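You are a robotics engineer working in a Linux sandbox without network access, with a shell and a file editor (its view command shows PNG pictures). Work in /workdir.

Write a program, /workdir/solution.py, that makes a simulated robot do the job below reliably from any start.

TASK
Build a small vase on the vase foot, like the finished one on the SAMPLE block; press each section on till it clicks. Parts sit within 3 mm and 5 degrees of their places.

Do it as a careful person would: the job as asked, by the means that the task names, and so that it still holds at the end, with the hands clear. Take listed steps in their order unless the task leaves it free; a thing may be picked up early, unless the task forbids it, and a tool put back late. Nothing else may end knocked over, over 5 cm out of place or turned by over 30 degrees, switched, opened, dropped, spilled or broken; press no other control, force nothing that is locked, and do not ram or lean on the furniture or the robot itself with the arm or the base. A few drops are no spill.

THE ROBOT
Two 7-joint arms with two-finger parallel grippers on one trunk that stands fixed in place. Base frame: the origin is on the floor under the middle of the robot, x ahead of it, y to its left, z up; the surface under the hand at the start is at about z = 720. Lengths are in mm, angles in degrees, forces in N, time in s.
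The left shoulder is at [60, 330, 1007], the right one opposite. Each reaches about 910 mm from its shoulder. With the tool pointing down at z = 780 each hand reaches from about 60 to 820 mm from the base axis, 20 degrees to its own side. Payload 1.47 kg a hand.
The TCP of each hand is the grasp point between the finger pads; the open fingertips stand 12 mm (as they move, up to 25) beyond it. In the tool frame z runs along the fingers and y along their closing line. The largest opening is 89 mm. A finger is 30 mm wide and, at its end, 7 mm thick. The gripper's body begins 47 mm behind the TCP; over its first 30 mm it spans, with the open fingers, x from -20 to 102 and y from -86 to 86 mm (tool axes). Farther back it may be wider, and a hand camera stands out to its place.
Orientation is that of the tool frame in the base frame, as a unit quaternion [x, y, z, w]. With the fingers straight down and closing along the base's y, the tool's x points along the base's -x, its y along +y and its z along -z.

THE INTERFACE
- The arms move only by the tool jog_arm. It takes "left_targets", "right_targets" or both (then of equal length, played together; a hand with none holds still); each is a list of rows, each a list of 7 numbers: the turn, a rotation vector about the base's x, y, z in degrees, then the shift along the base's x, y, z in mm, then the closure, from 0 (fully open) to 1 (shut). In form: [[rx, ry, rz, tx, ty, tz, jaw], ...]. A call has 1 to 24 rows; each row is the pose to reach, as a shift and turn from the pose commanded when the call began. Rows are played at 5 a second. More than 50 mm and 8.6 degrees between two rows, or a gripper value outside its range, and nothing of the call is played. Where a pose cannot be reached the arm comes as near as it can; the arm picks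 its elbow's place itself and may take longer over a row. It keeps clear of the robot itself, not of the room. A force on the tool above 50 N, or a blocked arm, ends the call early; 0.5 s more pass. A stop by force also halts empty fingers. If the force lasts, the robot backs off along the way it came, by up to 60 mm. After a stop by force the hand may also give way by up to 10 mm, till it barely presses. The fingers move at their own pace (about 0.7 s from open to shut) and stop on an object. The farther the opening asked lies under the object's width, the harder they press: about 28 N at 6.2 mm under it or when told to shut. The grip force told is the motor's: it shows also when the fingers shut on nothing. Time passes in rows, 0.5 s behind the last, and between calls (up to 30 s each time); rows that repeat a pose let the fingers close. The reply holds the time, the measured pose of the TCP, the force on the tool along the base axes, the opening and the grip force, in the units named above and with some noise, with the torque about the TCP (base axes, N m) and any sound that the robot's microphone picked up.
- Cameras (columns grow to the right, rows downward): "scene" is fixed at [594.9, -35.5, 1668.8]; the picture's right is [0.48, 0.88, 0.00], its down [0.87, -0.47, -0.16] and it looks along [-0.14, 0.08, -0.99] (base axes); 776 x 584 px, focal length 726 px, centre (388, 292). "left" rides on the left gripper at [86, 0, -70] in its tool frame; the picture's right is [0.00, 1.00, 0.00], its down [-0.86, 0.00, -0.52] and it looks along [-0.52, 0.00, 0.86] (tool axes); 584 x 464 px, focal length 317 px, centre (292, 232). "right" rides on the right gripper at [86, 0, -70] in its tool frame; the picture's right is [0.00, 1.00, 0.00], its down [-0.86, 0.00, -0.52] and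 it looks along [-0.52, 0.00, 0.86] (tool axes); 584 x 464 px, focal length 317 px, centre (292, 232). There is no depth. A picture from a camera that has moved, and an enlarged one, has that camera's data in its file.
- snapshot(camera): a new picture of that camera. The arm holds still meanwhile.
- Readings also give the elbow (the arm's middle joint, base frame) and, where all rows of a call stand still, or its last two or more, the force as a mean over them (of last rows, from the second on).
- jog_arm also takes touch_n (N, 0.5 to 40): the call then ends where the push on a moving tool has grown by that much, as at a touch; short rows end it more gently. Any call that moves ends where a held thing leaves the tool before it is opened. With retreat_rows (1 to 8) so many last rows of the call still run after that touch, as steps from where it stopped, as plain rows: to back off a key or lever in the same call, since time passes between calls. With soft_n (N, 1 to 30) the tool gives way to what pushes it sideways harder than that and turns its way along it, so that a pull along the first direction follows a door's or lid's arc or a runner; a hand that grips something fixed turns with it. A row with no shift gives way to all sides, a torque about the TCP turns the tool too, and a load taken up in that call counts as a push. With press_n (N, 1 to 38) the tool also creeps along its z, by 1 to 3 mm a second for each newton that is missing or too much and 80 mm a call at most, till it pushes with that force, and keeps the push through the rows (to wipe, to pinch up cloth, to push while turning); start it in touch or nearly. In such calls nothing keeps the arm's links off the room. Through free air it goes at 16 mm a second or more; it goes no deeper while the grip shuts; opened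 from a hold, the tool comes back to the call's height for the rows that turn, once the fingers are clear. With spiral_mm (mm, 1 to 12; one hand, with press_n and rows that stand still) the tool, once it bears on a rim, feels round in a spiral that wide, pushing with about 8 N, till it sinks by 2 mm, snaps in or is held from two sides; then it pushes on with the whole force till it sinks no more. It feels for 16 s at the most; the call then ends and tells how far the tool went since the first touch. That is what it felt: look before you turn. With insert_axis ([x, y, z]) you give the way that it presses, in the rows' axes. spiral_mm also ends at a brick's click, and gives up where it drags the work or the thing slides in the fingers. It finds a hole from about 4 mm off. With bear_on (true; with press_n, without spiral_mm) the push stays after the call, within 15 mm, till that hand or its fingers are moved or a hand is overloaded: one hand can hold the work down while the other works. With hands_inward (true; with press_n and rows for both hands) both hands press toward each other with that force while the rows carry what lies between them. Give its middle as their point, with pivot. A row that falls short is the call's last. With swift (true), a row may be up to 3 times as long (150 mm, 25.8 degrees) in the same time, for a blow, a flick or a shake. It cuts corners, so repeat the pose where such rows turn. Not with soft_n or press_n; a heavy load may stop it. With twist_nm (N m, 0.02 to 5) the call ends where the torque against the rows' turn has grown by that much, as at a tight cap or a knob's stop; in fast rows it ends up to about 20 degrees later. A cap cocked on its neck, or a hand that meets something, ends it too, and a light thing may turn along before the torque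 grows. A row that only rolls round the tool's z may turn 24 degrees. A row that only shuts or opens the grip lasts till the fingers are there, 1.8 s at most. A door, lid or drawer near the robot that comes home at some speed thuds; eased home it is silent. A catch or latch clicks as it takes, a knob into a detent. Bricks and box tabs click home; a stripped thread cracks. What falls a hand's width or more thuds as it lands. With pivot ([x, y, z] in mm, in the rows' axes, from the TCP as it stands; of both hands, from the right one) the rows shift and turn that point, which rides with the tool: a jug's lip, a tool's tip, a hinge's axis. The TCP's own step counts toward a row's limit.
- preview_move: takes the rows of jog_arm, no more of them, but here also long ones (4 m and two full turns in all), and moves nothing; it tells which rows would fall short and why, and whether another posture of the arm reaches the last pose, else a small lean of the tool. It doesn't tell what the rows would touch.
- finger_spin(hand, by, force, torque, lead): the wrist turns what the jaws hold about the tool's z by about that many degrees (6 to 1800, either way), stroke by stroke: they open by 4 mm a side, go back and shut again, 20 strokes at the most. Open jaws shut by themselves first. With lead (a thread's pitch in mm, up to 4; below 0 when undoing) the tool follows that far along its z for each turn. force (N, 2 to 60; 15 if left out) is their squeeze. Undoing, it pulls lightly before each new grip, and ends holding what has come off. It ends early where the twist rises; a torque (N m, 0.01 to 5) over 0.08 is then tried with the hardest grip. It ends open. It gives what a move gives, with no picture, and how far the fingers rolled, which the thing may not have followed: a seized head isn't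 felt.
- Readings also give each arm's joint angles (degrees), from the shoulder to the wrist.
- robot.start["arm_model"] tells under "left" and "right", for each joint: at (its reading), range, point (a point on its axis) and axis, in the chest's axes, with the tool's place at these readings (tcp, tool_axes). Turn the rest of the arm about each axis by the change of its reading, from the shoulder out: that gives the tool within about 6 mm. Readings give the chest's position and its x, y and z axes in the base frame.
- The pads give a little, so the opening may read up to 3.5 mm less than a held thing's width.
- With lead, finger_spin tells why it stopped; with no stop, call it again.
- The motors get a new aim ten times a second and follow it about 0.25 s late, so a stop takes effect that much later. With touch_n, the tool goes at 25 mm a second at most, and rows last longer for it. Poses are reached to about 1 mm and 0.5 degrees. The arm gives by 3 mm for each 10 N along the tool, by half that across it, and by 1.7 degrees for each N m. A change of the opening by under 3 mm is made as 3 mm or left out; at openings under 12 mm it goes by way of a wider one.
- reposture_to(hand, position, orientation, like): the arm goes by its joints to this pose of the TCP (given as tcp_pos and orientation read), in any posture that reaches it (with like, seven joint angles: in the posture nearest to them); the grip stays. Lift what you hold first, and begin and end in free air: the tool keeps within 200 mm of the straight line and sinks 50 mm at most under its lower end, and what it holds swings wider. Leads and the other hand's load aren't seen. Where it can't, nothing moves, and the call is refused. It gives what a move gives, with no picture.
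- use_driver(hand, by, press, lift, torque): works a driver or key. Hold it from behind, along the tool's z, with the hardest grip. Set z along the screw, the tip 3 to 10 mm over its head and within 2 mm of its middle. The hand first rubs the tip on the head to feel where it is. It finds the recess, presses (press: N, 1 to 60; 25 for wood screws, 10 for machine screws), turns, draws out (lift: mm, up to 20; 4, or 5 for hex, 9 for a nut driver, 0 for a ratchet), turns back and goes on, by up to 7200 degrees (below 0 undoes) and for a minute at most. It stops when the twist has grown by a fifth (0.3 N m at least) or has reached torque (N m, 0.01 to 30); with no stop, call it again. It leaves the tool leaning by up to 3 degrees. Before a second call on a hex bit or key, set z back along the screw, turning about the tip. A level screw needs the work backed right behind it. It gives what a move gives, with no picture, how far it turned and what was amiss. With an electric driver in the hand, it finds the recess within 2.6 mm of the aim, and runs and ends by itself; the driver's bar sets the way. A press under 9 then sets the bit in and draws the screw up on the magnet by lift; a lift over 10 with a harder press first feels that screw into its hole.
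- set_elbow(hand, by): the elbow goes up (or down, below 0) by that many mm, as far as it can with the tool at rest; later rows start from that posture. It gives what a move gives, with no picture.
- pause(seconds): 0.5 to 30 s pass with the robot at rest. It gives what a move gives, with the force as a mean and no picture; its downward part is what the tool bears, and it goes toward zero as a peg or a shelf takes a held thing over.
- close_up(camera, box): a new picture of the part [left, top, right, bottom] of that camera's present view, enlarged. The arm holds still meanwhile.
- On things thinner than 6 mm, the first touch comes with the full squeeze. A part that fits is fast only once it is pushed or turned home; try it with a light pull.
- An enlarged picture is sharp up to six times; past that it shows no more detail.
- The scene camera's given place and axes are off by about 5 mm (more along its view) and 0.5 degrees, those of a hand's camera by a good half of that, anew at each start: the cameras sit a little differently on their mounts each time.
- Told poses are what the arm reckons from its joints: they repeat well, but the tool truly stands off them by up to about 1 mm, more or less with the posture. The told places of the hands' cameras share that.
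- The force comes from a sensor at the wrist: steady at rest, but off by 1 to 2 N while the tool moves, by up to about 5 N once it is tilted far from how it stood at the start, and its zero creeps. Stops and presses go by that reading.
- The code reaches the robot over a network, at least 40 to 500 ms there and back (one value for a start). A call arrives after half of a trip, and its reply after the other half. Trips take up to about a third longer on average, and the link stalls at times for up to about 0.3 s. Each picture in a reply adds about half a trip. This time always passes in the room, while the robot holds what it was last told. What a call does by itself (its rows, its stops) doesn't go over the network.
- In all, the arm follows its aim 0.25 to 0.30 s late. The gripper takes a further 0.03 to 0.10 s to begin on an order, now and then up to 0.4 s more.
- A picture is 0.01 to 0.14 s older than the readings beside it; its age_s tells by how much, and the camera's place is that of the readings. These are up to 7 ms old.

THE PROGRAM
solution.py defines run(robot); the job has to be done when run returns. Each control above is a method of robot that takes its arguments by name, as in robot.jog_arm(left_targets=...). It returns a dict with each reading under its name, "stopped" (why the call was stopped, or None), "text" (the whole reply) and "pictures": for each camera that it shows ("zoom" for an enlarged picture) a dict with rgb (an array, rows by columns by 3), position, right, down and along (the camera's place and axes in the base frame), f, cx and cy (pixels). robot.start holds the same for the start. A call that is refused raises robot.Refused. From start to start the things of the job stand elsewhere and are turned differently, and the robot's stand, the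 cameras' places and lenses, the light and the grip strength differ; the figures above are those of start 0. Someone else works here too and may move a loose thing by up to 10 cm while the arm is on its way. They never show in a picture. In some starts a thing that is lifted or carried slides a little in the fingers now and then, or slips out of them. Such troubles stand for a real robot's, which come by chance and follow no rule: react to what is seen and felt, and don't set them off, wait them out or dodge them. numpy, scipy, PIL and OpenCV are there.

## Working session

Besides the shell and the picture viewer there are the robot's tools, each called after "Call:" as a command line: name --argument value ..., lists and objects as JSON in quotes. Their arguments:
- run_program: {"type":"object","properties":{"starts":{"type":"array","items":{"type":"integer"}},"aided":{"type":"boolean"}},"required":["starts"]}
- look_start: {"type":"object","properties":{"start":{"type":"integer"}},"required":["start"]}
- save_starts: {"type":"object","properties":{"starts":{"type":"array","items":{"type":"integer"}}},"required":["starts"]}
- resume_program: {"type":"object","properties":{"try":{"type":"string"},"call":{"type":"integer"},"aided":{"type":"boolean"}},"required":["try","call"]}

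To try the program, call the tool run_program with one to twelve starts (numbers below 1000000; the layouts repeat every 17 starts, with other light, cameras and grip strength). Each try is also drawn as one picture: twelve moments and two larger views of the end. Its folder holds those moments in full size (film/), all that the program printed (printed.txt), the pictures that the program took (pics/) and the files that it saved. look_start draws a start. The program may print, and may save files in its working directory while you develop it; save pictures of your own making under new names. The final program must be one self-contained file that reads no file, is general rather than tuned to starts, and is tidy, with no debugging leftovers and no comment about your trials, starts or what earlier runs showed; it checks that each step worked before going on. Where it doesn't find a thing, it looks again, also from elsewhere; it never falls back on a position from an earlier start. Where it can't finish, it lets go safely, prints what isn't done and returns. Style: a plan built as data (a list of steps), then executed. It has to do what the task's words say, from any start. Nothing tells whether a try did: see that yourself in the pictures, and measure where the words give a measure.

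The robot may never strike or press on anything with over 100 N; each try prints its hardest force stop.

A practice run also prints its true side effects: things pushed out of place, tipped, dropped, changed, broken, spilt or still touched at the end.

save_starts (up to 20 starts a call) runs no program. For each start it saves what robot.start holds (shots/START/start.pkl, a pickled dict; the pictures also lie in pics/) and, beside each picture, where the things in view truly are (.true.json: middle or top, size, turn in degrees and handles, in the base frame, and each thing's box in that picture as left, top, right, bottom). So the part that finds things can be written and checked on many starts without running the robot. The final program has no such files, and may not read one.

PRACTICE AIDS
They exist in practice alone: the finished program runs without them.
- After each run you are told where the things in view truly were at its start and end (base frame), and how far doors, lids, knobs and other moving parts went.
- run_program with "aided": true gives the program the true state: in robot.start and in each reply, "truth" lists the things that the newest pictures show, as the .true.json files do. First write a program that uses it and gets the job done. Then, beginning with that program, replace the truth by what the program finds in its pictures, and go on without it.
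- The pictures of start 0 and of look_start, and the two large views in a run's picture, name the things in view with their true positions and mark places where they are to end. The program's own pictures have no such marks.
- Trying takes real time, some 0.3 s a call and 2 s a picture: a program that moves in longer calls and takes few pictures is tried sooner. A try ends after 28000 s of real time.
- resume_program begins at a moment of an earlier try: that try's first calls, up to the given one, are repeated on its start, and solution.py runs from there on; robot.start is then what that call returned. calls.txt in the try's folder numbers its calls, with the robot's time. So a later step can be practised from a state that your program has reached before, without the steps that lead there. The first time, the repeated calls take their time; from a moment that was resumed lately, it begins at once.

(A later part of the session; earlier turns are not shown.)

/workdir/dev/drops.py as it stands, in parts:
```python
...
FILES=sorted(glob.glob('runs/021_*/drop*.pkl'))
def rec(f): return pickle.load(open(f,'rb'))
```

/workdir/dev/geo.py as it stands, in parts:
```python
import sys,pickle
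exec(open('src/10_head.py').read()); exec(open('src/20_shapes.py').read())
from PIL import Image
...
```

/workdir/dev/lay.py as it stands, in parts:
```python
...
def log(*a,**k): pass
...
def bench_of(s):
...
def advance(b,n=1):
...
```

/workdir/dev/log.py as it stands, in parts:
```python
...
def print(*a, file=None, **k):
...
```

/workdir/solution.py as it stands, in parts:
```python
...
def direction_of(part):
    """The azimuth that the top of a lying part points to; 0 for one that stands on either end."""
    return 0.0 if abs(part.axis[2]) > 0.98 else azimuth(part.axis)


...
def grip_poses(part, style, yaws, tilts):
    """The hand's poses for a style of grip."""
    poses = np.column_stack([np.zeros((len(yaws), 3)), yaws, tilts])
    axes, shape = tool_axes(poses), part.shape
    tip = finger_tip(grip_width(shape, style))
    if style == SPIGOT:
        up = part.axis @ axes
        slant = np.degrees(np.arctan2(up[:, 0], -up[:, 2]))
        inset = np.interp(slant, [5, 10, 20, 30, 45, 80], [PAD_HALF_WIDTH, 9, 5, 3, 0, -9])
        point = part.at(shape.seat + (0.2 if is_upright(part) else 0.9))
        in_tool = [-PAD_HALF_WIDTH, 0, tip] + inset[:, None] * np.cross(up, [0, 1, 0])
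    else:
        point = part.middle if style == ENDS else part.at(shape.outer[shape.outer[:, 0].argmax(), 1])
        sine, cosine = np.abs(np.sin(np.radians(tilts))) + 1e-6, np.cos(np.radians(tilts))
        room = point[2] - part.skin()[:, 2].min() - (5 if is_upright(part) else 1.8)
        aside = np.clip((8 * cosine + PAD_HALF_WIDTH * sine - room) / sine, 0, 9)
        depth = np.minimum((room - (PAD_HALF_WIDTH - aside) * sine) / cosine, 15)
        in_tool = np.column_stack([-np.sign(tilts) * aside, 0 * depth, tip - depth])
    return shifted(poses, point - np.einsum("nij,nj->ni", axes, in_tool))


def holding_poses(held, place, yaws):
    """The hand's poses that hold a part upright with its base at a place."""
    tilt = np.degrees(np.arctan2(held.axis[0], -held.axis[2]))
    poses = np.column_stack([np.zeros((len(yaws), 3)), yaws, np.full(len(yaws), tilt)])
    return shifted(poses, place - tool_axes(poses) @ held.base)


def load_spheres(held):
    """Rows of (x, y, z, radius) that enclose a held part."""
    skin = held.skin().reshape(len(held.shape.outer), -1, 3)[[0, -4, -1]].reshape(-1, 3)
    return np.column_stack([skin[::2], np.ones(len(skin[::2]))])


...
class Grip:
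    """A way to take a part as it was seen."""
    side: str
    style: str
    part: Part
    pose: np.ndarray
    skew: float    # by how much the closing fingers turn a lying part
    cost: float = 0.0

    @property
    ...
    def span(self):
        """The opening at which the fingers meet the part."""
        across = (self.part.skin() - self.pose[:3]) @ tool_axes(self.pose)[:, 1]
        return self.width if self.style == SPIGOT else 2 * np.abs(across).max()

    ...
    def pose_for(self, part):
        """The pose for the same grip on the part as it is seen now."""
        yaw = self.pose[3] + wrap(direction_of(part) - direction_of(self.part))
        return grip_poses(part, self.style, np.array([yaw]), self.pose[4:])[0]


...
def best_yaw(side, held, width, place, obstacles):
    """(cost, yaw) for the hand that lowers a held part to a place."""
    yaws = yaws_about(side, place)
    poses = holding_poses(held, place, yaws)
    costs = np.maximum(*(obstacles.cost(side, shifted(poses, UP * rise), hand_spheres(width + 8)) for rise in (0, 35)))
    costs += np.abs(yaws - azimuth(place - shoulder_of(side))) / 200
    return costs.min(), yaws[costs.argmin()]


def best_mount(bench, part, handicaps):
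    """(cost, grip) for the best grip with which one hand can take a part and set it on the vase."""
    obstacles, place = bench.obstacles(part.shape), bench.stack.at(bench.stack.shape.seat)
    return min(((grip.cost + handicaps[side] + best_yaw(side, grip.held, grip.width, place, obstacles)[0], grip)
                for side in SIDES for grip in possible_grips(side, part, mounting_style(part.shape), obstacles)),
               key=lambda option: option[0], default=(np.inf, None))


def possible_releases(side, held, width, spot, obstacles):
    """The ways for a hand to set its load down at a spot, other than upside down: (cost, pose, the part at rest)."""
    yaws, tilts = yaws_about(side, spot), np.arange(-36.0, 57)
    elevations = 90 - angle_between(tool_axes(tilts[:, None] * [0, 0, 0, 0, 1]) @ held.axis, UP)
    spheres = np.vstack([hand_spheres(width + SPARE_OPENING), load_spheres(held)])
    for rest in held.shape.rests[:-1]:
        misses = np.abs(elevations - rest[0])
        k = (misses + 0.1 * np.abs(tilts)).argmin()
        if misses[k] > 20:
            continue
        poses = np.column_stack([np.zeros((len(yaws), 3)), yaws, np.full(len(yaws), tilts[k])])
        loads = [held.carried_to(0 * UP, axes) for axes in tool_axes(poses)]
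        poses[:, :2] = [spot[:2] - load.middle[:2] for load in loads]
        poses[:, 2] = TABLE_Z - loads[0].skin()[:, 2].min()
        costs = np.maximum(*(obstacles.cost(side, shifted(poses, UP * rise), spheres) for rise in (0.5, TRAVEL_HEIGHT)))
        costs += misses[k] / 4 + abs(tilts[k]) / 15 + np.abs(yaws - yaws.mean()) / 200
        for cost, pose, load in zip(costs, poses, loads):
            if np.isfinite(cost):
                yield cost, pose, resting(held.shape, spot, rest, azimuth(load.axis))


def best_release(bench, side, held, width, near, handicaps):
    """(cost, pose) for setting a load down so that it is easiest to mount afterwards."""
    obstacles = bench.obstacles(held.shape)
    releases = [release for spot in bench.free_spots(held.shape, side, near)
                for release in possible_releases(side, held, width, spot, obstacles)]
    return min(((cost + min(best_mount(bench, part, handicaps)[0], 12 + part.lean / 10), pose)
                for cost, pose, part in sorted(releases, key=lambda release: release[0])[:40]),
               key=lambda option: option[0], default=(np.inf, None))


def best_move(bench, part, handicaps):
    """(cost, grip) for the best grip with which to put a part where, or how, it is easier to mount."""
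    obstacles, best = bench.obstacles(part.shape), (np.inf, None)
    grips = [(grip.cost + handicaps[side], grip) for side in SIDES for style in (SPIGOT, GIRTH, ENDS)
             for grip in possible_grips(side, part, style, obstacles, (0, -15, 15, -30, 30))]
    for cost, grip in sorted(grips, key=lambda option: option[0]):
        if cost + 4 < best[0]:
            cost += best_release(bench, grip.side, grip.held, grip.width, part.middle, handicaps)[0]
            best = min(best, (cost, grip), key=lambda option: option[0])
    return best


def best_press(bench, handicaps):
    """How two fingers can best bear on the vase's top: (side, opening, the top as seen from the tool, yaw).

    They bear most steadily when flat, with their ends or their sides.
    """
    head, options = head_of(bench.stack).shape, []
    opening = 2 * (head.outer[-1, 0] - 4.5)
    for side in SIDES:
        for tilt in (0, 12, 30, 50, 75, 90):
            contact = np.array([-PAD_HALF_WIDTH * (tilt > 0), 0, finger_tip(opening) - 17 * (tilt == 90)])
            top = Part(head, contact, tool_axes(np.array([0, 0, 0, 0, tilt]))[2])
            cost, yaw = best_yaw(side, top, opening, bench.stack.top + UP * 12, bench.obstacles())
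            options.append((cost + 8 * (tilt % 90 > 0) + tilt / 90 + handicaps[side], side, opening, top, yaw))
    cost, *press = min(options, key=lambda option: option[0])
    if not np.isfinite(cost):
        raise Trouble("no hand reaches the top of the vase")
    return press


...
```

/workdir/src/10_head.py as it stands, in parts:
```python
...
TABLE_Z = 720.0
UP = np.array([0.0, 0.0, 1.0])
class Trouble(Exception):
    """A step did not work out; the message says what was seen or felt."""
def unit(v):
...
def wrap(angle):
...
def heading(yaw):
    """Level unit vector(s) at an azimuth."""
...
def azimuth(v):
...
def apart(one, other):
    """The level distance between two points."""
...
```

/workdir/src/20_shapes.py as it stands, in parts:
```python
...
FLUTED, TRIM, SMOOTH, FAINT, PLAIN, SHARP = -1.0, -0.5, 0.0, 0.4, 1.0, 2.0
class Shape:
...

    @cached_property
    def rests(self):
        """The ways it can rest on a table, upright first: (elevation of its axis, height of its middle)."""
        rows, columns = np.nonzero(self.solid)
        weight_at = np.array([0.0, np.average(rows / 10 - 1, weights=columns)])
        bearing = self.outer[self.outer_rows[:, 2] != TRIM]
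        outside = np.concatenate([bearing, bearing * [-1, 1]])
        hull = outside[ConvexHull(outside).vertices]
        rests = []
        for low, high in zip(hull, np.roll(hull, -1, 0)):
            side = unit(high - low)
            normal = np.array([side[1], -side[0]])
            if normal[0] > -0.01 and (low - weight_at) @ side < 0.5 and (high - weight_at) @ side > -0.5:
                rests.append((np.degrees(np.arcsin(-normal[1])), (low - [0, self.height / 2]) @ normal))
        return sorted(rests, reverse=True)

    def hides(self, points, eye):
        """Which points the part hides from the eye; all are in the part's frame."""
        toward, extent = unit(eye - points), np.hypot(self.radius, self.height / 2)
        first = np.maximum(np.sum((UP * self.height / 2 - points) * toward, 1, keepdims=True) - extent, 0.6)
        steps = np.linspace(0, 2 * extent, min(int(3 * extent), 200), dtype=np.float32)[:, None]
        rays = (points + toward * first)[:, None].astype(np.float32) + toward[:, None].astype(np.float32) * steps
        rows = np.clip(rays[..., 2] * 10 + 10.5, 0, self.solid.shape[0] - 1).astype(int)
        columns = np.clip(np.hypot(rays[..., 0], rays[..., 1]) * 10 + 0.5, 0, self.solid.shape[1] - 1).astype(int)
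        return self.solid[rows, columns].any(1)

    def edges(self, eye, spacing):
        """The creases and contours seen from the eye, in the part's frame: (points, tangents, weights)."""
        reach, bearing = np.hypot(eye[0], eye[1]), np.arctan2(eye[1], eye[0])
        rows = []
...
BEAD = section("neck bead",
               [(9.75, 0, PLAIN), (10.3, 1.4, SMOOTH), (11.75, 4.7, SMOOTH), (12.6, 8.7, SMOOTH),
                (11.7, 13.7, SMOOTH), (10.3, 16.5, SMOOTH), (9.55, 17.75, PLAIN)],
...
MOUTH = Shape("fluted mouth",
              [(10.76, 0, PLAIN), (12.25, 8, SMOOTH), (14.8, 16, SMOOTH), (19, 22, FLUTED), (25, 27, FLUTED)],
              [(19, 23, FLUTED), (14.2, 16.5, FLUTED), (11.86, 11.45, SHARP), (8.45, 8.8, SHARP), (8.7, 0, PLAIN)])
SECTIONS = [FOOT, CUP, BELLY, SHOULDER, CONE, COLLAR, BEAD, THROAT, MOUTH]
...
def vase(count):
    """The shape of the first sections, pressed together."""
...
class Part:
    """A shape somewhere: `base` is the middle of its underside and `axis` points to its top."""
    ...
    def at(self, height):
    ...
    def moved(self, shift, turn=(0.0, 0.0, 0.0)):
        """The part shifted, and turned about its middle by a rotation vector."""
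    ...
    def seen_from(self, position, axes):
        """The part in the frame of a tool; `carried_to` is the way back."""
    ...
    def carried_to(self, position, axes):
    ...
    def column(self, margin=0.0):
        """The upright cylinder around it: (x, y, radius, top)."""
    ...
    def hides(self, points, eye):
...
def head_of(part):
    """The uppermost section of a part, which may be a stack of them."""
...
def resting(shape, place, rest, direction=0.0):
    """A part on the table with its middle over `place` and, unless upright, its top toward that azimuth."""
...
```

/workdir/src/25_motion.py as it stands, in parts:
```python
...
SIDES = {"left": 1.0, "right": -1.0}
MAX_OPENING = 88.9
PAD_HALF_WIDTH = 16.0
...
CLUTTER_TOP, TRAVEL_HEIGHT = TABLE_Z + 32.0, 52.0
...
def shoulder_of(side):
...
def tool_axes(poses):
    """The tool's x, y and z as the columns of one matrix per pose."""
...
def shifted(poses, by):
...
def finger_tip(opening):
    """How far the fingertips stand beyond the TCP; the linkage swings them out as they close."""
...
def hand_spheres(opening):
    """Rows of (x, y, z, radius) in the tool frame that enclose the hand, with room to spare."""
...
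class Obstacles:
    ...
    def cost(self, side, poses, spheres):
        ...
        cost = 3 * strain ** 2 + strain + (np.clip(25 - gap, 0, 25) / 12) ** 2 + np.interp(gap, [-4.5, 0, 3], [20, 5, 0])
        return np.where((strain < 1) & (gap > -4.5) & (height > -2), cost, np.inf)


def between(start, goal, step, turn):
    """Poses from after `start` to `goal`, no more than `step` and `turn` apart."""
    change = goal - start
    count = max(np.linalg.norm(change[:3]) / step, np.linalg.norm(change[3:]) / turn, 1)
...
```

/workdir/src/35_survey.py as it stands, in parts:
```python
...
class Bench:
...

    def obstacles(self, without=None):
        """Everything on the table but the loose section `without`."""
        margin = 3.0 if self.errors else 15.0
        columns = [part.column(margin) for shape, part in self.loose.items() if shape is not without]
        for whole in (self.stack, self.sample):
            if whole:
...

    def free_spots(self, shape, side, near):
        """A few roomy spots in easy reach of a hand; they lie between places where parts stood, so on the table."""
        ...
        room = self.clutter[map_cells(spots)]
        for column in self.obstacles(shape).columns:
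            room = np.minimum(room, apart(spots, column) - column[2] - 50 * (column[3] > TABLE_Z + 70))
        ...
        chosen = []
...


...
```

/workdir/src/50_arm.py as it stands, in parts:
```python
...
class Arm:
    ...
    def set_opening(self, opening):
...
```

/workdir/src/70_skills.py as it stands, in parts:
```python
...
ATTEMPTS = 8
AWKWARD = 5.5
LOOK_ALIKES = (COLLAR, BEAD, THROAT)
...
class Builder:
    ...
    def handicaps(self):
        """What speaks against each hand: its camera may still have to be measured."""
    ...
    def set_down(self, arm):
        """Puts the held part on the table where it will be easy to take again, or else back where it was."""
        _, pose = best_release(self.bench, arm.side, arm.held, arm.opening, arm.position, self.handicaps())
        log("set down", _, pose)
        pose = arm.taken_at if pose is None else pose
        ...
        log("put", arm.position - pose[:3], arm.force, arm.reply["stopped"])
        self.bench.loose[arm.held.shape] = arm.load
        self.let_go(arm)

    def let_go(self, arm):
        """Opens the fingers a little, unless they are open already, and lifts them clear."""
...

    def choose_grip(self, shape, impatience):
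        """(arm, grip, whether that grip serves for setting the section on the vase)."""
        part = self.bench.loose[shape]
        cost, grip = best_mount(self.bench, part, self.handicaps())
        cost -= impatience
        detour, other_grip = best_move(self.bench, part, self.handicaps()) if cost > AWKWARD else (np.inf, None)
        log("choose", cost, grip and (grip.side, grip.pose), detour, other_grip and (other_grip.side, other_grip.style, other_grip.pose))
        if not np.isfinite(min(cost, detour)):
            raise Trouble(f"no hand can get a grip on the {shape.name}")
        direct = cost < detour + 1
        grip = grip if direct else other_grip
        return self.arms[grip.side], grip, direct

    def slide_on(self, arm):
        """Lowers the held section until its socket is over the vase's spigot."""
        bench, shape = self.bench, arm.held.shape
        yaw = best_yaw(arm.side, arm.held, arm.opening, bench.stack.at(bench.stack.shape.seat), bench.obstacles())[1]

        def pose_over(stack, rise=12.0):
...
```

```bash
cd /workdir && cat dev/log.py dev/lib.py dev/lay.py dev/drops.py dev/mc.py dev/x6.py dev/rep.sh dev/mk.sh; ls runs | tail -30; df -h . | tail -1
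```

```text
# ---- development only ----
import pickle as _pk
from PIL import Image as _Im
np.set_printoptions(precision=2, suppress=True, linewidth=170)
_F = open('log.txt', 'w'); _print = print
def print(*a, file=None, **k):
    _print(*a, file=_F, flush=True)
    if file is None and not str(a[0]).startswith('    !!'): _print(*a)
_n = [0]; _R = [None]; _T = {}; _time = [0]
def _overlay(view, part, size=464):
    im = view.rgb.astype(np.uint8).copy()
    uv = view.project(view.edges_of(part, 1.0)[0])
    for u in uv: cv2.circle(im, tuple(int(x) for x in np.round(u * 16)), 14, (255, 0, 0), -1, cv2.LINE_AA, 4)
    return im
def log(*a, view=None, part=None, truth=None):
    a = [round(float(x), 2) if isinstance(x, (float, np.floating)) else x for x in a]
    if view is not None:
        _n[0] += 1; _Im.fromarray(_overlay(view, part)).save(f'fit{_n[0]:03d}.jpg', quality=88); a.append(f'#{_n[0]}')
        if a[0] == 'load':
            v = copy(view); v.fields = {}; v.rgb = view.rgb.astype(np.uint8)
            _pk.dump(dict(rgb=v.rgb, f=v.f, centre=v.centre, eye=v.eye, axes=v.axes, fingers=vars(v.screens[0]), name=part.shape.name, base=part.base, axis=part.axis, truth=_T.get(part.shape.name)), open(f'load{_n[0]:03d}.pkl', 'wb'))
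    if truth and truth in _T: a += ['TRUE', _T[truth]['centre'], _T[truth]['tilt']]
    print(f'[{_time[0]:.0f}s c{_R[0].n}]', *[str(x).replace('array', '').replace('np.float64', '') for x in a], flush=True, file=_F)
class _Spy:
    def __init__(s, r): s.r = r; s.n = 0; s.start = r.start; s.Refused = r.Refused
    def __getattr__(s, k):
        f = getattr(s.r, k)
        def g(**kw):
            s.n += 1; rep = f(**kw); _time[0] = rep.get('time_s', _time[0])
            for t in rep.get('truth') or []: _T[t['name']] = t
            if rep.get('heard') or (rep.get('stopped') and 'as much as was asked' not in rep['stopped']): print(f'    !! c{s.n}', k, rep.get('heard'), rep.get('stopped'))
            return rep
        return g
_run = run
def run(robot):
    _R[0] = r = _Spy(robot)
    _run(r)
import sys,pickle,time,glob,json
from PIL import Image
for f in sorted(glob.glob('src/*.py')): exec(compile(open(f).read(),f,'exec'))
np.set_printoptions(precision=2,suppress=True,linewidth=170)
S={s.name:s for s in SECTIONS}
def plainview(p,focus): return View(p,np.array(p['position'],float),np.stack([p['right'],p['down'],p['along']],1),np.array(focus,float))
def overlay(view,parts,size=400):
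    im=view.rgb.astype(np.uint8).copy(); allp=[]
    for part in parts:
        uv=view.project(view.edges_of(part,1.0)[0]); allp.append(uv)
    uv=np.concatenate(allp); c=(uv.min(0)+uv.max(0))/2; h=(uv.max(0)-uv.min(0)).max()*.62; k=size/2/h
    im=cv2.warpAffine(im,np.array([[k,0,size/2-k*c[0]],[0,k,size/2-k*c[1]]]),(size,size),flags=cv2.INTER_CUBIC)
    for u in (uv-c)*k+size/2: cv2.circle(im,tuple(int(x) for x in np.round(u*16)),14,(255,0,0),-1,cv2.LINE_AA,4)
    return im
def sheet(ims,f,k=4):
    ims=list(ims)
    while len(ims)%k: ims.append(ims[0]*0)
    Image.fromarray(np.vstack([np.hstack(ims[i:i+k]) for i in range(0,len(ims),k)])).save(f)
exec(open('dev/lib.py').read())
def log(*a,**k): pass
D=pickle.load(open('data/survey.pkl','rb'))
import os
def bench_of(s):
    s=17+s%17
    f=f'data/bench{s}.pkl'
    sc,out,T=D[s]
    b=Bench.__new__(Bench); b.errors=[(np.zeros(3),np.zeros(3))]; b.built=1; b.snags=[]; b.doubts=[]
    b.loose={sh:resting(sh,np.array(T[sh.name]['centre']),sh.rests[0]) for sh in SECTIONS[1:]}
    b.loose[THROAT]=resting(THROAT,np.array(T['throat tube']['centre']),THROAT.rests[1],pickle.load(open(f'data/tube{s}.pkl','rb')))
    b.stack=Part(vase(1),np.array([*T['vase foot']['centre'][:2],720.]))
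    if not os.path.exists(f):
        v=plainview(sc,[500,0,720]); base=find_sample(v).base
        if 'small sample vase' in T: base=np.array([*T['small sample vase']['centre'][:2],748.])
        pickle.dump((base,find_clutter(v)),open(f,'wb'))
    base,cl=pickle.load(open(f,'rb'))
    b.sample=Part(vase(9),base); b.clutter=distance_map(cl)
    b.places=[p.middle for p in b.loose.values()]+[b.stack.base]
    return b
def advance(b,n=1):
    for _ in range(n):
        del b.loose[SECTIONS[b.built]]; b.built+=1; b.stack=Part(vase(b.built),b.stack.base)
exec(open('dev/lib.py').read())
def log(*a,**k): pass
def unpack(d):
    v=View.__new__(View); v.rgb=d['rgb'].astype(np.float32); v.f=d['f']; v.centre=d['centre']; v.size=np.array(v.rgb.shape[1::-1]); v.eye=d['eye']; v.axes=d['axes']; v.scale=d['scale']; v.fields={}
    v.screens=[Fingers(**d['fingers'])] if d['fingers'] else []
    return v
FILES=sorted(glob.glob('runs/021_*/drop*.pkl'))
def rec(f): return pickle.load(open(f,'rb'))
exec(open('dev/lay.py').read())
import collections
rng=np.random.default_rng(int(sys.argv[1])); N=int(sys.argv[2]); H={'left':0,'right':0}
res=collections.defaultdict(list); bad=[]
def random_case():
    s=rng.integers(17); b=bench_of(s); k=rng.integers(1,9); advance(b,k-1); sh=SECTIONS[k]; del b.loose[sh]
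    kind=rng.choice(['stack','stack','sample','part','free'])
    rest=sh.rests[rng.integers(len(sh.rests))]; p=resting(sh,np.zeros(3),rest,rng.uniform(0,360)); w=heading(rng.uniform(0,360))
    gap=rng.choice([0,5,15,30])
    if kind=='part' and not b.loose: kind='free'
    if kind=='stack': c,r=b.stack.base,29.4
    elif kind=='sample': c,r=b.sample.base,48
    elif kind=='part': o=list(b.loose.values())[rng.integers(len(b.loose))]; c,r=o.middle,o.shape.radius*(1.3 if o.shape is THROAT else 1)
    else: pl=np.array(b.places); c,r=(pl[rng.integers(len(pl))]+b.stack.base)/2,30
    ext=(-(p.skin()-p.middle)@w).max()
    p=p.moved((c+w*(r+gap+ext))*[1,1,0])
    ob=b.obstacles()
    if ob.clutter[map_cells(p.middle)]<ext-8 or any(apart(p.middle,col)<col[2]-3+min(sh.radius,sh.height/2)-1 for col in ob.columns): return random_case()
    b.loose[sh]=p
    return s,b,p,kind,gap,rest

def _pack(v):
    return dict(rgb=v.rgb.astype(np.uint8), f=v.f, centre=v.centre, eye=v.eye, axes=v.axes, scale=v.scale,
                fingers=vars(v.screens[0]) if v.screens else None)
def _run(robot):
    b = Builder(robot); rng = np.random.default_rng(int(abs(robot.start['left_tcp_pos'][0] * 1000 + robot.start['pictures']['scene']['position'][0] * 10)))
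    bench = b.bench
    b.look_over()
    _pk.dump(_pack(bench.scene.overview()), open('first.pkl', 'wb'))
    for n, k in enumerate([*(rng.permutation(8) + 1), *(rng.permutation(4) + 5)]):
        shape = SECTIONS[k]
        log('=====', shape.name)
        try:
            b.recover(); b.look_over()
            if shape not in bench.loose: continue
            arm, grip, direct = b.choose_grip(shape, 0)
            if not arm.camera.calibrated:
                b.calibrate(arm); b.look_over(); arm, grip, direct = b.choose_grip(shape, 0)
                if not arm.camera.calibrated: b.calibrate(arm)
            before = _pack(bench.scene.overview()) if arm.parked else None
            b.pick(grip)
            targets = [p.middle for p in bench.loose.values()] + [bench.stack.base] * 2
            for _ in range(30):
                t = targets[rng.integers(len(targets))]; inward = unit((np.mean(bench.places, 0) - t) * [1, 1, 0] + rng.normal(0, 60, 3) * [1, 1, 0])
                goal = arm.pose; goal[:2] = (t + inward * rng.choice([22, 50, 70, 100]))[:2]; goal[2] += rng.choice([0, 0, 25, 50])
                goal[3] += azimuth(goal[:3] - shoulder_of(arm.side)) - azimuth(arm.position - shoulder_of(arm.side))
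                st, gap, _h = bench.obstacles().check(arm.side, np.array([goal, shifted(goal, -inward * 30)]), np.vstack([arm.spheres, hand_spheres(arm.opening + 25)]))
                if st.max() < 0.9 and gap.min() > 8: break
            else:
                goal, inward = arm.pose, 0 * UP
            b.travel(arm, shifted(goal, inward * 15))
            arm.asked_opening = arm.opening + 15
            arm.jog([[0, 0, 0, *(-inward * d)] for d in (20, 40, 45, 45)])
            load = arm.load; arm.held = None; arm.low = False
            b.park_both()
            over = bench.scene.overview(); T = {k: dict(v) for k, v in _T.items()}
            true = np.array(T[shape.name]['centre'])
            log('dropped', shape.name, load.middle, T[shape.name]['centre'], T[shape.name]['tilt'])
            if true[2] < 700: continue
            rec = dict(name=shape.name, truth=T, before=before, over=_pack(over), zoom=_pack(bench.scene.close_up(true - bench.scene_error(true), 120)), load=load.middle,
                       loose={s.name: (p.base, p.axis) for s, p in bench.loose.items()}, stack=bench.stack.base, sample=bench.sample.base, error=bench.scene_error(true), views=[])
            arm = max(b.arms.values(), key=lambda a: len(b.poses_around(a, true + UP * 15)) + 3 * a.camera.calibrated)
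            arm.asked_opening = MAX_OPENING
            poses = b.poses_around(arm, true + UP * 15)
            for pose in poses[::2 if len(poses) > 5 else 1][:4]:
                b.travel(arm, pose); rec['views'].append(_pack(arm.camera.close_up(true, 110)))
            rec['calibrated'] = arm.camera.calibrated
            _pk.dump(rec, open(f'drop{n:02d}.pkl', 'wb'))
        except (Trouble, robot.Refused) as t:
            print('TROUBLE', shape.name, t)
#!/bin/sh
# short report of a batch
for d in runs/$1_start*; do echo "#### $d"; grep -E "!!|^(put|press|take)[^[]*:|Not done|vase is built|Traceback|Error|search|set down" $d/log.txt | grep -v "jog_arm snap None" | cut -c1-200
echo "snaps $(grep -c 'jog_arm snap' $d/log.txt)  entered: $(grep entered $d/log.txt | awk '{printf "%s ", $4}')"; done
cd /workdir && cat src/*.py dev/log.py > solution.py && python3 -c "import ast;ast.parse(open('solution.py').read())" && wc -l solution.py
010_start0
011_start0
012_start0
013_start0
013_start1
013_start2
013_start3
014_start1
015_start0
016_start0
017_start4
017_start5
017_start7
017_start9
018_start5
019_start5
020_start34
020_start35
020_start36
020_start37
020_start38
020_start39
020_start40
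020_start41
021_start17
021_start19
021_start21
021_start22
021_start25
021_start28
/dev/vda        252G  4.9G   77G   6% /
```

```bash
cd /workdir && cat > v/r.py <<'E'
exec(open('dev/lib.py').read())
for s in SECTIONS: print(s.name, np.round(s.rests,1).tolist())
E
python3 v/r.py; grep -h -B7 -A2 "did not close" runs/021_*/printed.txt | cut -c1-220 | head -40
```

```text
vase foot [[90.0, 16.9], [-25.3, 21.0], [-90.0, 16.9]]
lower belly cup [[90.0, 15.5], [21.8, 23.0], [-22.2, 28.5], [-32.6, 28.8], [-90.0, 15.5]]
belly ring [[90.0, 15.8], [0.4, 29.4], [-3.9, 29.3], [-90.0, 15.8]]
shoulder ring [[90.0, 15.9], [-19.8, 22.0], [-38.6, 21.0], [-90.0, 15.9]]
neck cone [[90.0, 20.3], [-14.8, 14.6], [-90.0, 20.3]]
neck collar [[90.0, 12.8], [-6.8, 10.3], [-90.0, 12.8]]
neck bead [[90.0, 12.9], [12.0, 13.2], [-10.2, 11.7], [-24.4, 11.0], [-90.0, 12.9]]
throat tube [[90.0, 15.3], [4.3, 10.2], [-90.0, 15.3]]
fluted mouth [[90.0, 13.5], [27.8, 15.8], [-90.0, 13.5]]
[513s c268] survey {'belly ring': (([643., 157., 736.]), (0.0)), 'neck collar': (([ 551., -158.,  733.]), (0.0)), 'throat tube': (([ 401., -106.,  730.]), (86.0)), 'fluted mouth': (([503., -65., 734.]), (0.0)), 'lower be
[513s c268] choose 15.2 ('left', ([ 552.02, -159.82,  765.76,  -74.78,   12.  ])) 13.1 ('right', 'girth', ([ 552.99, -178.18,  754.23,   94.32,   44.  ]))
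[554s c272] sight neck collar [ 550.67 -158.01  719.93] [-0.77 -0.32 -0.07] 0.46 [0.35 0.2 ] #26
[555s c274] sight neck collar [ 550.63 -158.33  720.29] [-0.05 -0.3   0.29] 0.52 [] #27
[555s c274] both [ 550.63 -158.29  745.02] [-0.02 -0.12 -0.01] [0. 0. 1.] 0.36 0.52 TRUE [550.0, -158.0, 733.0] 0
[560s c276] down [ 0.03 -0.63  0.2 ] [-0.2  0.1 -1. ] None
[562s c277] grip 13.2 23.86 [ 0.53 -0.93  1.5 ] [ 1.  -0.5  1.6] 28.3
TROUBLE neck collar the fingers did not close on the neck collar
[562s c277] ===== belly ring
[572s c283]    stack 1.2
```

```bash
cd /workdir && cat > v/r.py <<'E'
exec(open('dev/drops.py').read())
for i,f in enumerate(FILES):
    r=rec(f); t=r['truth'][r['name']]
    print(i,r['name'],np.round(t['centre']),t['tilt'],len(r['views']),r['calibrated'],r['before'] is not None)
print(r['truth'][r['name']])
E
python3 v/r.py
```

```text
0 shoulder ring [ 602. -132.  736.] 180 1 True True
1 fluted mouth [513. -11. 742.] 157 4 True True
2 neck cone [530. 126. 735.] 105 4 True True
3 neck bead [630. -10. 733.] 72 3 True True
4 belly ring [474.  10. 736.] 0 4 True True
5 lower belly cup [ 513. -144.  736.] 0 4 True True
6 neck collar [ 675. -200.  730.] 97 1 True True
7 throat tube [ 615. -101.  730.] 86 4 True True
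8 fluted mouth [526. -69. 734.] 0 4 True True
9 shoulder ring [580.  49. 736.] 0 4 True True
10 neck bead [582.   8. 731.] 114 4 True True
11 lower belly cup [ 619. -143.  743.] 68 4 True True
12 belly ring [ 533. -135.  750.] 88 4 True True
13 neck cone [ 567. -214.  740.] 0 4 True True
14 neck collar [ 577. -177.  733.] 0 4 True True
15 neck bead [553. -61. 733.] 71 4 True True
16 fluted mouth [ 555. -106.  736.] 63 4 True True
17 neck collar [541. -85. 733.] 0 4 True True
18 shoulder ring [ 461. -147.  736.] 0 4 True True
19 neck bead [584.  -8. 733.] 180 4 True True
20 belly ring [715. -43. 746.] 143 3 True True
21 fluted mouth [556. -19. 736.] 12 4 True True
22 lower belly cup [ 583. -335.  736.] 180 4 True True
23 neck collar [550. -67. 730.] 97 4 True True
24 throat tube [680. -74. 735.] 180 3 True True
25 neck cone [ 497. -127.  734.] 105 4 True True
26 neck collar [ 565. -103.  730.] 97 4 True True
27 fluted mouth [ 578. -238.  736.] 63 3 True True
28 fluted mouth [559. 142. 735.] 11 4 True True
29 neck bead [482. -30. 733.] 0 4 True True
30 belly ring [429. -72. 746.] 27 4 True True
31 lower belly cup [477.  54. 736.] 180 4 True True
32 shoulder ring [531. -46. 752.] 44 4 True True
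33 neck bead [404.  -4. 733.] 0 4 True True
34 throat tube [434.  41. 730.] 86 4 True True
35 fluted mouth [453.  45. 760.] 163 4 True True
36 fluted mouth [503. -65. 734.] 0 4 True True
37 lower belly cup [560. -34. 743.] 69 4 True True
38 neck cone [ 544. -126.  740.] 0 4 True True
39 shoulder ring [377. -79. 741.] 127 4 True True
40 neck bead [508. 142. 733.] 0 4 True True
41 belly ring [438. -62. 736.] 0 4 True True
42 neck collar [275. -83. 733.] 0 4 True True
43 fluted mouth [ 489. -242.  734.] 180 4 True True
44 neck bead [456. -26. 731.] 113 4 True True
45 lower belly cup [ 550. -124.  736.] 0 4 True True
46 shoulder ring [ 630. -120.  736.] 179 2 True True
47 neck cone [ 548. -108.  771.] 0 4 True True
48 neck bead [659. 111. 731.] 99 4 True True
49 belly ring [ 493. -110.  736.] 0 4 True True
50 neck collar [578.  44. 733.] 0 4 True True
51 throat tube [597. -63. 730.] 86 3 True True
52 fluted mouth [560.  -8. 734.] 0 4 True True
53 neck bead [ 647. -195.  731.] 114 4 True True
54 fluted mouth [450. -21. 734.] 0 4 True True
{'name': 'fluted mouth', 'centre': [450.0, -21.0, 734.0], 'size': [50.0, 50.0, 27.0], 'yaw': 85.0, 'tilt': 0, 'foot_top_z': [720.0, 747.0]}
```

```bash
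cd /workdir && python3 - <<'E'
import re
p='src/20_shapes.py'; s=open(p).read()
old=s[s.index('    @cached_property\n    def rests'):s.index('    def hides(self, points, eye):\n        """Which points the part hides')]
new='''    @cached_property
    def bearing_outline(self):
        """The section through what it can rest on, as rows of (across, along) from its centre of weight."""
        rows, columns = np.nonzero(self.solid)
        outside = self.outer[self.outer_rows[:, 2] != TRIM]
        return np.concatenate([outside, outside * [-1, 1]]) - [0.0, np.average(rows / 10 - 1, weights=columns)]

    @cached_property
    def rests(self):
        """The ways it can rest on a table, upright first: (elevation of its axis, height of its middle)."""
        hull = self.bearing_outline[ConvexHull(self.bearing_outline).vertices]
        middle, rests = (hull.min(0) + hull.max(0)) / 2, []
        for low, high in zip(hull, np.roll(hull, -1, 0)):
            side = unit(high - low)
            normal = np.array([side[1], -side[0]])
            if normal[0] > -0.01 and low @ side < 0.5 and high @ side > -0.5:
                rests.append((np.degrees(np.arcsin(-normal[1])), (low - middle) @ normal))
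        return sorted(rests, reverse=True)

    def poise(self, elevation):
        """How high its centre of weight stands when it touches the table with its axis at that elevation."""
        return (self.bearing_outline @ -heading(elevation)[:2]).max()

    def settles_to(self, elevation):
        """The rest into which it tips from that elevation."""
        way = np.sign(self.poise(elevation - 1) - self.poise(elevation + 1))
        return min(self.rests, key=lambda rest: abs(rest[0] - elevation) + 360 * ((rest[0] - elevation) * way < -1))

'''
s=s.replace(old,new); open(p,'w').write(s)
E
cat > v/r.py <<'E'
exec(open('dev/lib.py').read())
for s in SECTIONS:
    print(s.name, np.round(s.rests,1).tolist())
    print('   ',[(e,round(float(s.settles_to(e)[0])),round(float(s.poise(e)),1)) for e in range(-90,91,15)])
E
python3 v/r.py
```

```text
vase foot [[90.0, 16.9], [-25.3, 21.0], [-90.0, 16.9]]
    [(-90, -90, 22.7), (-75, -90, 25.8), (-60, -90, 27.2), (-45, -25, 26.7), (-30, -25, 24.5), (-15, -25, 26.3), (0, -25, 28.8), (15, -25, 30.3), (30, 90, 30.1), (45, 90, 27.9), (60, 90, 23.8), (75, 90, 18.1), (90, 90, 11.1)]
lower belly cup [[90.0, 15.5], [21.8, 23.0], [-22.2, 28.5], [-32.6, 28.8], [-90.0, 15.5]]
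    [(-90, -90, 15.6), (-75, -90, 21.4), (-60, -90, 25.6), (-45, -90, 28.2), (-30, -33, 28.8), (-15, 22, 28.8), (0, 22, 27.8), (15, 22, 24.8), (30, 22, 23.8), (45, 90, 24.0), (60, 90, 22.6), (75, 90, 19.7), (90, 90, 15.4)]
belly ring [[90.0, 15.8], [0.4, 29.4], [-3.9, 29.3], [-90.0, 15.8]]
    [(-90, -90, 16.5), (-75, -90, 21.8), (-60, -90, 25.7), (-45, -90, 27.8), (-30, -90, 29.2), (-15, -4, 30.1), (0, 0, 29.4), (15, 0, 30.7), (30, 90, 31.6), (45, 90, 30.4), (60, 90, 27.0), (75, 90, 21.9), (90, 90, 15.2)]
shoulder ring [[90.0, 15.9], [-19.8, 22.0], [-38.6, 21.0], [-90.0, 15.9]]
    [(-90, -90, 17.3), (-75, -90, 20.4), (-60, -90, 22.0), (-45, -39, 22.2), (-30, -39, 22.4), (-15, -20, 24.0), (0, -20, 28.8), (15, -20, 31.5), (30, 90, 32.2), (45, 90, 30.6), (60, 90, 27.0), (75, 90, 21.5), (90, 90, 14.6)]
neck cone [[90.0, 20.3], [-14.8, 14.6], [-90.0, 20.3]]
    [(-90, -90, 23.1), (-75, -90, 24.1), (-60, -15, 23.4), (-45, -15, 21.1), (-30, -15, 17.8), (-15, -15, 15.4), (0, -15, 20.5), (15, -15, 24.3), (30, -15, 26.5), (45, 90, 26.9), (60, 90, 25.4), (75, 90, 22.2), (90, 90, 17.5)]
neck collar [[90.0, 12.8], [-6.8, 10.3], [-90.0, 12.8]]
    [(-90, -90, 14.6), (-75, -90, 15.8), (-60, -7, 15.9), (-45, -7, 14.9), (-30, -7, 13.0), (-15, -7, 11.2), (0, -7, 11.9), (15, -7, 14.4), (30, -7, 15.8), (45, 90, 16.2), (60, 90, 15.4), (75, 90, 13.6), (90, 90, 10.9)]
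neck bead [[90.0, 12.9], [12.0, 13.2], [-10.2, 11.7], [-24.4, 11.0], [-90.0, 12.9]]
    [(-90, -90, 14.8), (-75, -90, 15.9), (-60, -24, 15.8), (-45, -24, 14.7), (-30, -24, 12.7), (-15, -24, 12.0), (0, -10, 12.6), (15, 12, 13.0), (30, 12, 13.9), (45, 12, 14.6), (60, 90, 14.3), (75, 90, 13.1), (90, 90, 10.9)]
throat tube [[90.0, 15.3], [4.3, 10.2], [-90.0, 15.3]]
    [(-90, -90, 15.5), (-75, -90, 16.9), (-60, 4, 17.1), (-45, 4, 16.2), (-30, 4, 14.2), (-15, 4, 12.4), (0, 4, 10.8), (15, 4, 12.7), (30, 4, 15.4), (45, 4, 17.1), (60, 90, 17.6), (75, 90, 17.0), (90, 90, 15.1)]
fluted mouth [[90.0, 13.5], [27.8, 15.8], [-90.0, 13.5]]
    [(-90, -90, 18.8), (-75, -90, 24.6), (-60, -90, 28.8), (-45, -90, 31.0), (-30, 28, 31.1), (-15, 28, 29.0), (0, 28, 25.0), (15, 28, 19.3), (30, 28, 13.4), (45, 90, 13.4), (60, 90, 12.5), (75, 90, 10.7), (90, 90, 8.2)]
```

```bash
cd /workdir && cp -r src v/src_0750 && python3 - <<'E'
p='src/20_shapes.py'; s=open(p).read()
s=s.replace("[(9.75, 0, PLAIN), (10.3, 1.4, SMOOTH), (11.75, 4.7, SMOOTH), (12.6, 8.7, SMOOTH),","[(9.75, 0, PLAIN), (10.3, 1.4, TRIM), (11.75, 4.7, TRIM), (12.6, 8.7, SMOOTH),")
open(p,'w').write(s)
E
cat > src/60_grips.py <<'E'
# ---------------------------------------------------------------------------
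# Grips, and the choice among them
# ---------------------------------------------------------------------------

SPIGOT, STEM, GIRTH, ENDS = "spigot", "stem", "girth", "ends"
SPARE_OPENING = 11.0


def is_upright(part):
    return part.lean < 10


def direction_of(part):
    """The azimuth that the top of a lying part points to; 0 for one that stands on either end."""
    return 0.0 if abs(part.axis[2]) > 0.98 else azimuth(part.axis)


def mounting_style(shape):
    return GIRTH if shape is MOUTH else SPIGOT


def grip_styles(part):
    """The styles of grip that suit a part as it lies."""
    if part.lean > 140:
        return [STEM if part.shape is MOUTH else GIRTH]
    return ([GIRTH] + [SPIGOT] * (part.shape is not MOUTH and not 3 < part.lean < 60)
            + [ENDS] * (abs(part.lean - 90) < 16))


def grip_width(shape, style):
    return {SPIGOT: 2 * shape.spigot, STEM: 2 * shape.outer[1, 0], GIRTH: 2 * shape.radius, ENDS: shape.height}[style]


def grip_poses(part, style, yaws, tilts):
    """The hand's poses for a style of grip."""
    poses = np.column_stack([np.zeros((len(yaws), 3)), yaws, tilts])
    axes, shape = tool_axes(poses), part.shape
    tip = finger_tip(grip_width(shape, style))
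    if style == SPIGOT:
        up = part.axis @ axes
        slant = np.degrees(np.arctan2(up[:, 0], -up[:, 2]))
        inset = np.interp(slant, [5, 10, 20, 30, 45, 80], [PAD_HALF_WIDTH, 9, 5, 3, 0, -9])
        point = part.at(shape.seat + (0.2 if is_upright(part) else 0.9))
        in_tool = [-PAD_HALF_WIDTH, 0, tip] + inset[:, None] * np.cross(up, [0, 1, 0])
    else:
        widest = shape.outer[shape.outer[:, 0].argmax(), 1]
        point = part.at({STEM: 2.5, GIRTH: widest, ENDS: shape.height / 2}[style])
        floor = point[2] - 6.5 if style == STEM else part.skin()[:, 2].min() + 1.8
        room = max(point[2] - floor, 6.5)
        point[2] = floor + room
        sine, cosine = np.abs(np.sin(np.radians(tilts))) + 1e-6, np.cos(np.radians(tilts))
        aside = np.clip((8 * cosine + PAD_HALF_WIDTH * sine - room) / sine, 0, 11)
        depth = np.minimum((room - (PAD_HALF_WIDTH - aside) * sine) / cosine, 15)
        in_tool = np.column_stack([-np.sign(tilts) * aside, 0 * depth, tip - depth])
    return shifted(poses, point - np.einsum("nij,nj->ni", axes, in_tool))


def holding_poses(held, place, yaws):
    """The hand's poses that hold a part upright with its base at a place."""
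    tilt = np.degrees(np.arctan2(held.axis[0], -held.axis[2]))
    poses = np.column_stack([np.zeros((len(yaws), 3)), yaws, np.full(len(yaws), tilt)])
    return shifted(poses, place - tool_axes(poses) @ held.base)


def load_spheres(held):
    """Rows of (x, y, z, radius) that enclose a held part."""
    skin = held.skin().reshape(len(held.shape.outer), -1, 3)[[0, -4, -1]].reshape(-1, 3)
    return np.column_stack([skin[::2], np.ones(len(skin[::2]))])


def release_opening(held, width):
    """How far to open when setting a part down: unless it is held by its top, it must be free to tip over."""
    return max(width, 2 * held.shape.radius * (held.shape is MOUTH)) + SPARE_OPENING


def yaws_about(side, place):
    return azimuth(place - shoulder_of(side)) + np.arange(-165.0, 181, 15)


def cheapest(options):
    """Of (cost, choice) pairs, the one that costs least."""
    return min(options, key=lambda option: option[0], default=(np.inf, None))


@dataclass
class Grip:
    """A way to take a part as it was seen."""
    side: str
    style: str
    part: Part
    pose: np.ndarray
    skew: float    # by how much the closing fingers turn a lying part

    @property
    def width(self):
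        return grip_width(self.part.shape, self.style)

    @property
    def span(self):
        """The opening at which the fingers meet the part."""
        across = (self.part.skin() - self.pose[:3]) @ tool_axes(self.pose)[:, 1]
        return self.width if self.style in (SPIGOT, STEM) else 2 * np.abs(across).max()

    @property
    def opening(self):
        return min(self.span + SPARE_OPENING, MAX_OPENING)

    @property
    def held(self):
        return self.part.moved(0, UP * self.skew).seen_from(self.pose[:3], tool_axes(self.pose))

    def pose_for(self, part):
        """The pose for the same grip on the part as it is seen now."""
        yaw = self.pose[3] + wrap(direction_of(part) - direction_of(self.part))
        return grip_poses(part, self.style, np.array([yaw]), self.pose[4:])[0]


def possible_grips(side, part, style, obstacles, skews=(0,)):
    """The grips of a style that this hand can reach, the best one for each lean of the fingers: (cost, grip)."""
    outward = azimuth(part.middle - shoulder_of(side))
    tilts = [-30, -12, 0, 12, 24, 36, 48, 56]
    if abs(part.axis[2]) > 0.98:
        fans = {0: yaws_about(side, part.middle)}
        tilts = [0, 12, 20, 28, 36, 44] + [-30, -12, 56] * (style != SPIGOT)
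    elif style == SPIGOT:
        fans = {0: outward + wrap(direction_of(part) + np.zeros(1) - outward)}
        tilts = {max(90 - part.lean - more, 0) for more in (0, 20, 40)}
    else:
        turns = np.array([-90, 90] if style == ENDS else [0, 180])
        fans = {skew: outward + wrap(direction_of(part) + turns + skew - outward) for skew in skews}

    def best_of(tilt, skew, yaws):
        poses = grip_poses(part, style, yaws, np.full(len(yaws), float(tilt)))
        spheres = hand_spheres(Grip(side, style, part, poses[0], skew).opening)
        costs = obstacles.cost_with_lift(side, poses, spheres, TRAVEL_HEIGHT)
        costs += abs(tilt) / 15 + abs(skew) / 8 + np.abs(yaws - outward) / 200
        for snag in obstacles.snags:
            likeness = np.cos(np.radians(yaws - snag[3])) ** 2 * np.exp(-abs(tilt - snag[4]) / 60)
            costs += 3 * likeness * (apart(poses, snag) < 20)
        return costs.min(), Grip(side, style, part, poses[costs.argmin()], skew)

    best = [cheapest(best_of(tilt, *fan) for fan in fans.items()) for tilt in tilts]
    return [option for option in best if np.isfinite(option[0])]


def possible_releases(side, held, width, spot, obstacles):
    """The ways for a hand to set its load down at a spot, other than upside down: (cost, pose, the part at rest)."""
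    shape, yaws, best = held.shape, yaws_about(side, spot), {}
    spheres = np.vstack([hand_spheres(release_opening(held, width)), load_spheres(held)])
    for tilt in np.arange(-36.0, 57, 2):
        pose = np.array([0, 0, 0, 0, tilt])
        load = held.carried_to(pose[:3], tool_axes(pose))
        pose[2], elevation = TABLE_Z - load.skin()[:, 2].min(), 90 - load.lean
        rest = shape.settles_to(elevation)
        unsure = any(abs(shape.settles_to(min(elevation + error, 90))[0] - rest[0]) > 45 for error in (-6, 6))
        cost = abs(tilt) / 15 + abs(elevation - rest[0]) / 6 + 5 * unsure
        if rest[0] > -89 and cost < best.get(rest, [np.inf])[0]:
            if (pose[2] + spheres[:, :3] @ tool_axes(pose)[2] - spheres[:, 3]).min() > TABLE_Z - 2:
                best[rest] = cost, pose
    for rest, (cost, pose) in best.items():
        poses = pose + np.outer(yaws, [0, 0, 0, 1, 0])
        loads = [held.carried_to(0 * UP, axes) for axes in tool_axes(poses)]
        poses[:, :2] = [spot[:2] - load.middle[:2] for load in loads]
        costs = cost + obstacles.cost_with_lift(side, poses, spheres, TRAVEL_HEIGHT) + np.abs(yaws - yaws.mean()) / 200
        for k in np.nonzero(np.isfinite(costs))[0]:
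            yield costs[k], poses[k], resting(shape, spot, rest, azimuth(loads[k].axis))


def best_yaw(side, held, width, place, obstacles):
    """(cost, yaw) for the hand that lowers a held part to a place."""
    yaws = yaws_about(side, place)
    costs = obstacles.cost_with_lift(side, holding_poses(held, place, yaws), hand_spheres(width + 8), 35)
    costs += np.abs(yaws - azimuth(place - shoulder_of(side))) / 200
    return costs.min(), yaws[costs.argmin()]


class Handling:
    """Weighs the ways to handle one section, with the bench as it is now."""

    def __init__(self, bench, handicaps, obstacles):
        self.bench, self.handicaps, self.obstacles = bench, handicaps, obstacles
        self.mount_costs = {}

    def grips(self, part, styles, skews=(0,)):
        grips = [(cost + self.handicaps[side], grip) for side in SIDES for style in styles
                 for cost, grip in possible_grips(side, part, style, self.obstacles, skews)]
        return sorted(grips, key=lambda option: option[0])

    def best_mount(self, part):
        """(cost, grip) for the best grip with which one hand can take a part and set it on the vase."""
        best, place = (np.inf, None), self.bench.stack.at(self.bench.stack.shape.seat)
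        for cost, grip in self.grips(part, {mounting_style(part.shape)} & {*grip_styles(part)}):
            if cost < best[0] and abs(grip.held.axis[1]) < 0.05:
                best = cheapest([best, (cost + best_yaw(grip.side, grip.held, grip.width, place, self.obstacles)[0], grip)])
        return best

    def best_release(self, side, held, width, near, bound=np.inf):
        """(cost, pose) for setting a load down so that it is easiest to mount afterwards."""
        best = bound, None
        releases = [release for spot in self.bench.free_spots(self.obstacles, side, near)
                    for release in possible_releases(side, held, width, spot, self.obstacles)]
        for cost, pose, part in sorted(releases, key=lambda release: release[0])[:40]:
            if cost < best[0]:
                key = tuple(np.round([*part.middle, *part.axis * 10]))
                if key not in self.mount_costs:
                    self.mount_costs[key] = min(self.best_mount(part)[0], 12 + part.lean / 10)
                best = cheapest([best, (cost + self.mount_costs[key], pose)])
        return best

    def best_move(self, part, bound=np.inf):
        """(cost, grip) for the best grip with which to put a part where, or how, it is easier to mount."""
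        best = bound, None
        for cost, grip in self.grips(part, grip_styles(part), (0, -15, 15, -30, 30)):
            if cost + 1 < best[0]:
                more, pose = self.best_release(grip.side, grip.held, grip.width, part.middle, best[0] - cost)
                best = best if pose is None else (cost + more, grip)
        return best


def best_press(bench, handicaps):
    """How two fingers can best bear on the vase's top: (side, opening, the top as seen from the tool, yaw).

    They bear most steadily when flat, with their ends or their sides.
    """
    head, options = head_of(bench.stack).shape, []
    opening = 2 * (head.outer[-1, 0] - 4.5)
    for side in SIDES:
        for tilt in (0, 12, 30, 50, 75, 90):
            contact = np.array([-PAD_HALF_WIDTH * (tilt > 0), 0, finger_tip(opening) - 17 * (tilt == 90)])
            top = Part(head, contact, tool_axes(np.array([0, 0, 0, 0, tilt]))[2])
            cost, yaw = best_yaw(side, top, opening, bench.stack.top + UP * 12, bench.obstacles())
            options.append((cost + 8 * (tilt % 90 > 0) + tilt / 90 + handicaps[side], (side, opening, top, yaw)))
    cost, press = cheapest(options)
    if not np.isfinite(cost):
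        raise Trouble("no hand reaches the top of the vase")
    return press


E
python3 - <<'E'
p='/workdir/src/25_motion.py'; s=open(p).read()
s=s.replace('''        return np.where((strain < 1) & (gap > -4.5) & (height > -2), cost, np.inf)
''','''        return np.where((strain < 1) & (gap > -4.5) & (height > -2), cost, np.inf)

    def cost_with_lift(self, side, poses, spheres, lift):
        """The cost of each pose or of the one `lift` above it, whichever is higher."""
        return self.cost(side, np.vstack([poses, shifted(poses, UP * lift)]), spheres).reshape(2, -1).max(0)
''')
open(p,'w').write(s)
p='/workdir/src/35_survey.py'; s=open(p).read()
s=s.replace("def free_spots(self, shape, side, near):","def free_spots(self, obstacles, side, near):").replace("for column in self.obstacles(shape).columns:","for column in obstacles.columns:")
s=s.replace('''    def obstacles(self, without=None):
        """Everything on the table but the loose section `without`."""
        margin = 3.0 if self.errors else 15.0
        columns = [part.column(margin) for shape, part in self.loose.items() if shape is not without]''','''    def obstacles(self, *without):
        """Everything on the table but the loose sections `without`."""
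        margin = 3.0 if self.errors else 15.0
        columns = [part.column(margin) for shape, part in self.loose.items() if shape not in without]''')
open(p,'w').write(s)
p='/workdir/src/70_skills.py'; s=open(p).read()
s=s.replace('''        _, pose = best_release(self.bench, arm.side, arm.held, arm.opening, arm.position, self.handicaps())
''','''        handling = Handling(self.bench, self.handicaps(), self.bench.obstacles())
        _, pose = handling.best_release(arm.side, arm.held, arm.opening, arm.position)
''')
s=s.replace('''        self.bench.loose[arm.held.shape] = arm.load
        self.let_go(arm)
''','''        self.bench.loose[arm.held.shape] = arm.load
        arm.set_opening(release_opening(arm.held, arm.opening))
        self.let_go(arm)
''')
old=s[s.index('    def choose_grip'):s.index('    def slide_on')]
new='''    def choose_grip(self, shape, impatience):
        """(arm, grip, whether that grip serves for setting the section on the vase).

        Where the section is hemmed in, the fingers have to feel their way past its loose neighbours.
        """
        bench, part = self.bench, self.bench.loose[shape]
        neighbours = [other.shape for other in bench.loose.values()
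                      if apart(other.middle, part.middle) < other.column()[2] + part.column()[2] + 15]
        for passed_over in ([shape], neighbours):
            handling = Handling(bench, self.handicaps(), bench.obstacles(*passed_over))
            cost, mount = handling.best_mount(part)
            detour, move = handling.best_move(part, cost - impatience - DETOUR_COST)
            log("choose", cost, mount and (mount.side, mount.pose), detour, move and (move.side, move.style, move.pose))
            if move or mount:
                return self.arms[(move or mount).side], move or mount, not move
        raise Trouble(f"no hand can get a grip on the {shape.name}")

'''
s=s.replace(old,new).replace("AWKWARD = 5.5","DETOUR_COST = 2.5")
open(p,'w').write(s)
E
sed -i 's/        best = bound, None\n        for cost, grip in self.grips/XX/' src/60_grips.py
cat > v/r.py <<'E'
exec(open('dev/lay.py').read())
H={'left':0,'right':0}
for s in range(17):
    b=bench_of(s); row=[]; t0=time.time()
    for k in range(1,9):
        sh=SECTIONS[k]; h=Handling(b,H,b.obstacles(sh)); p=b.loose[sh]
        c,g=h.best_mount(p); d,m=h.best_move(p,c-DETOUR_COST)
        row.append(f"{c:4.1f}"+(f"→{d:4.1f}{m.style[0]}" if m else "      ")); advance(b)
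    print(s,' '.join(row),round(time.time()-t0,1))
E
python3 v/r.py
```

```text
Traceback (most recent call last):
  File "/workdir/v/r.py", line 7, in <module>
    c,g=h.best_mount(p); d,m=h.best_move(p,c-DETOUR_COST)
        ~~~~~~~~~~~~^^^
  File "src/60_grips.py", line 192, in best_mount
    for cost, grip in self.grips(part, {mounting_style(part.shape)} & {*grip_styles(part)}):
                                                                        ~~~~~~~~~~~^^^^^^
  File "src/60_grips.py", line 27, in grip_styles
    + [ENDS] * (abs(part.lean - 90) < 16))
      ~~~~~~~^~~~~~~~~~~~~~~~~~~~~~~~~~~~
TypeError: can't multiply sequence by non-int of type 'numpy.bool'
```

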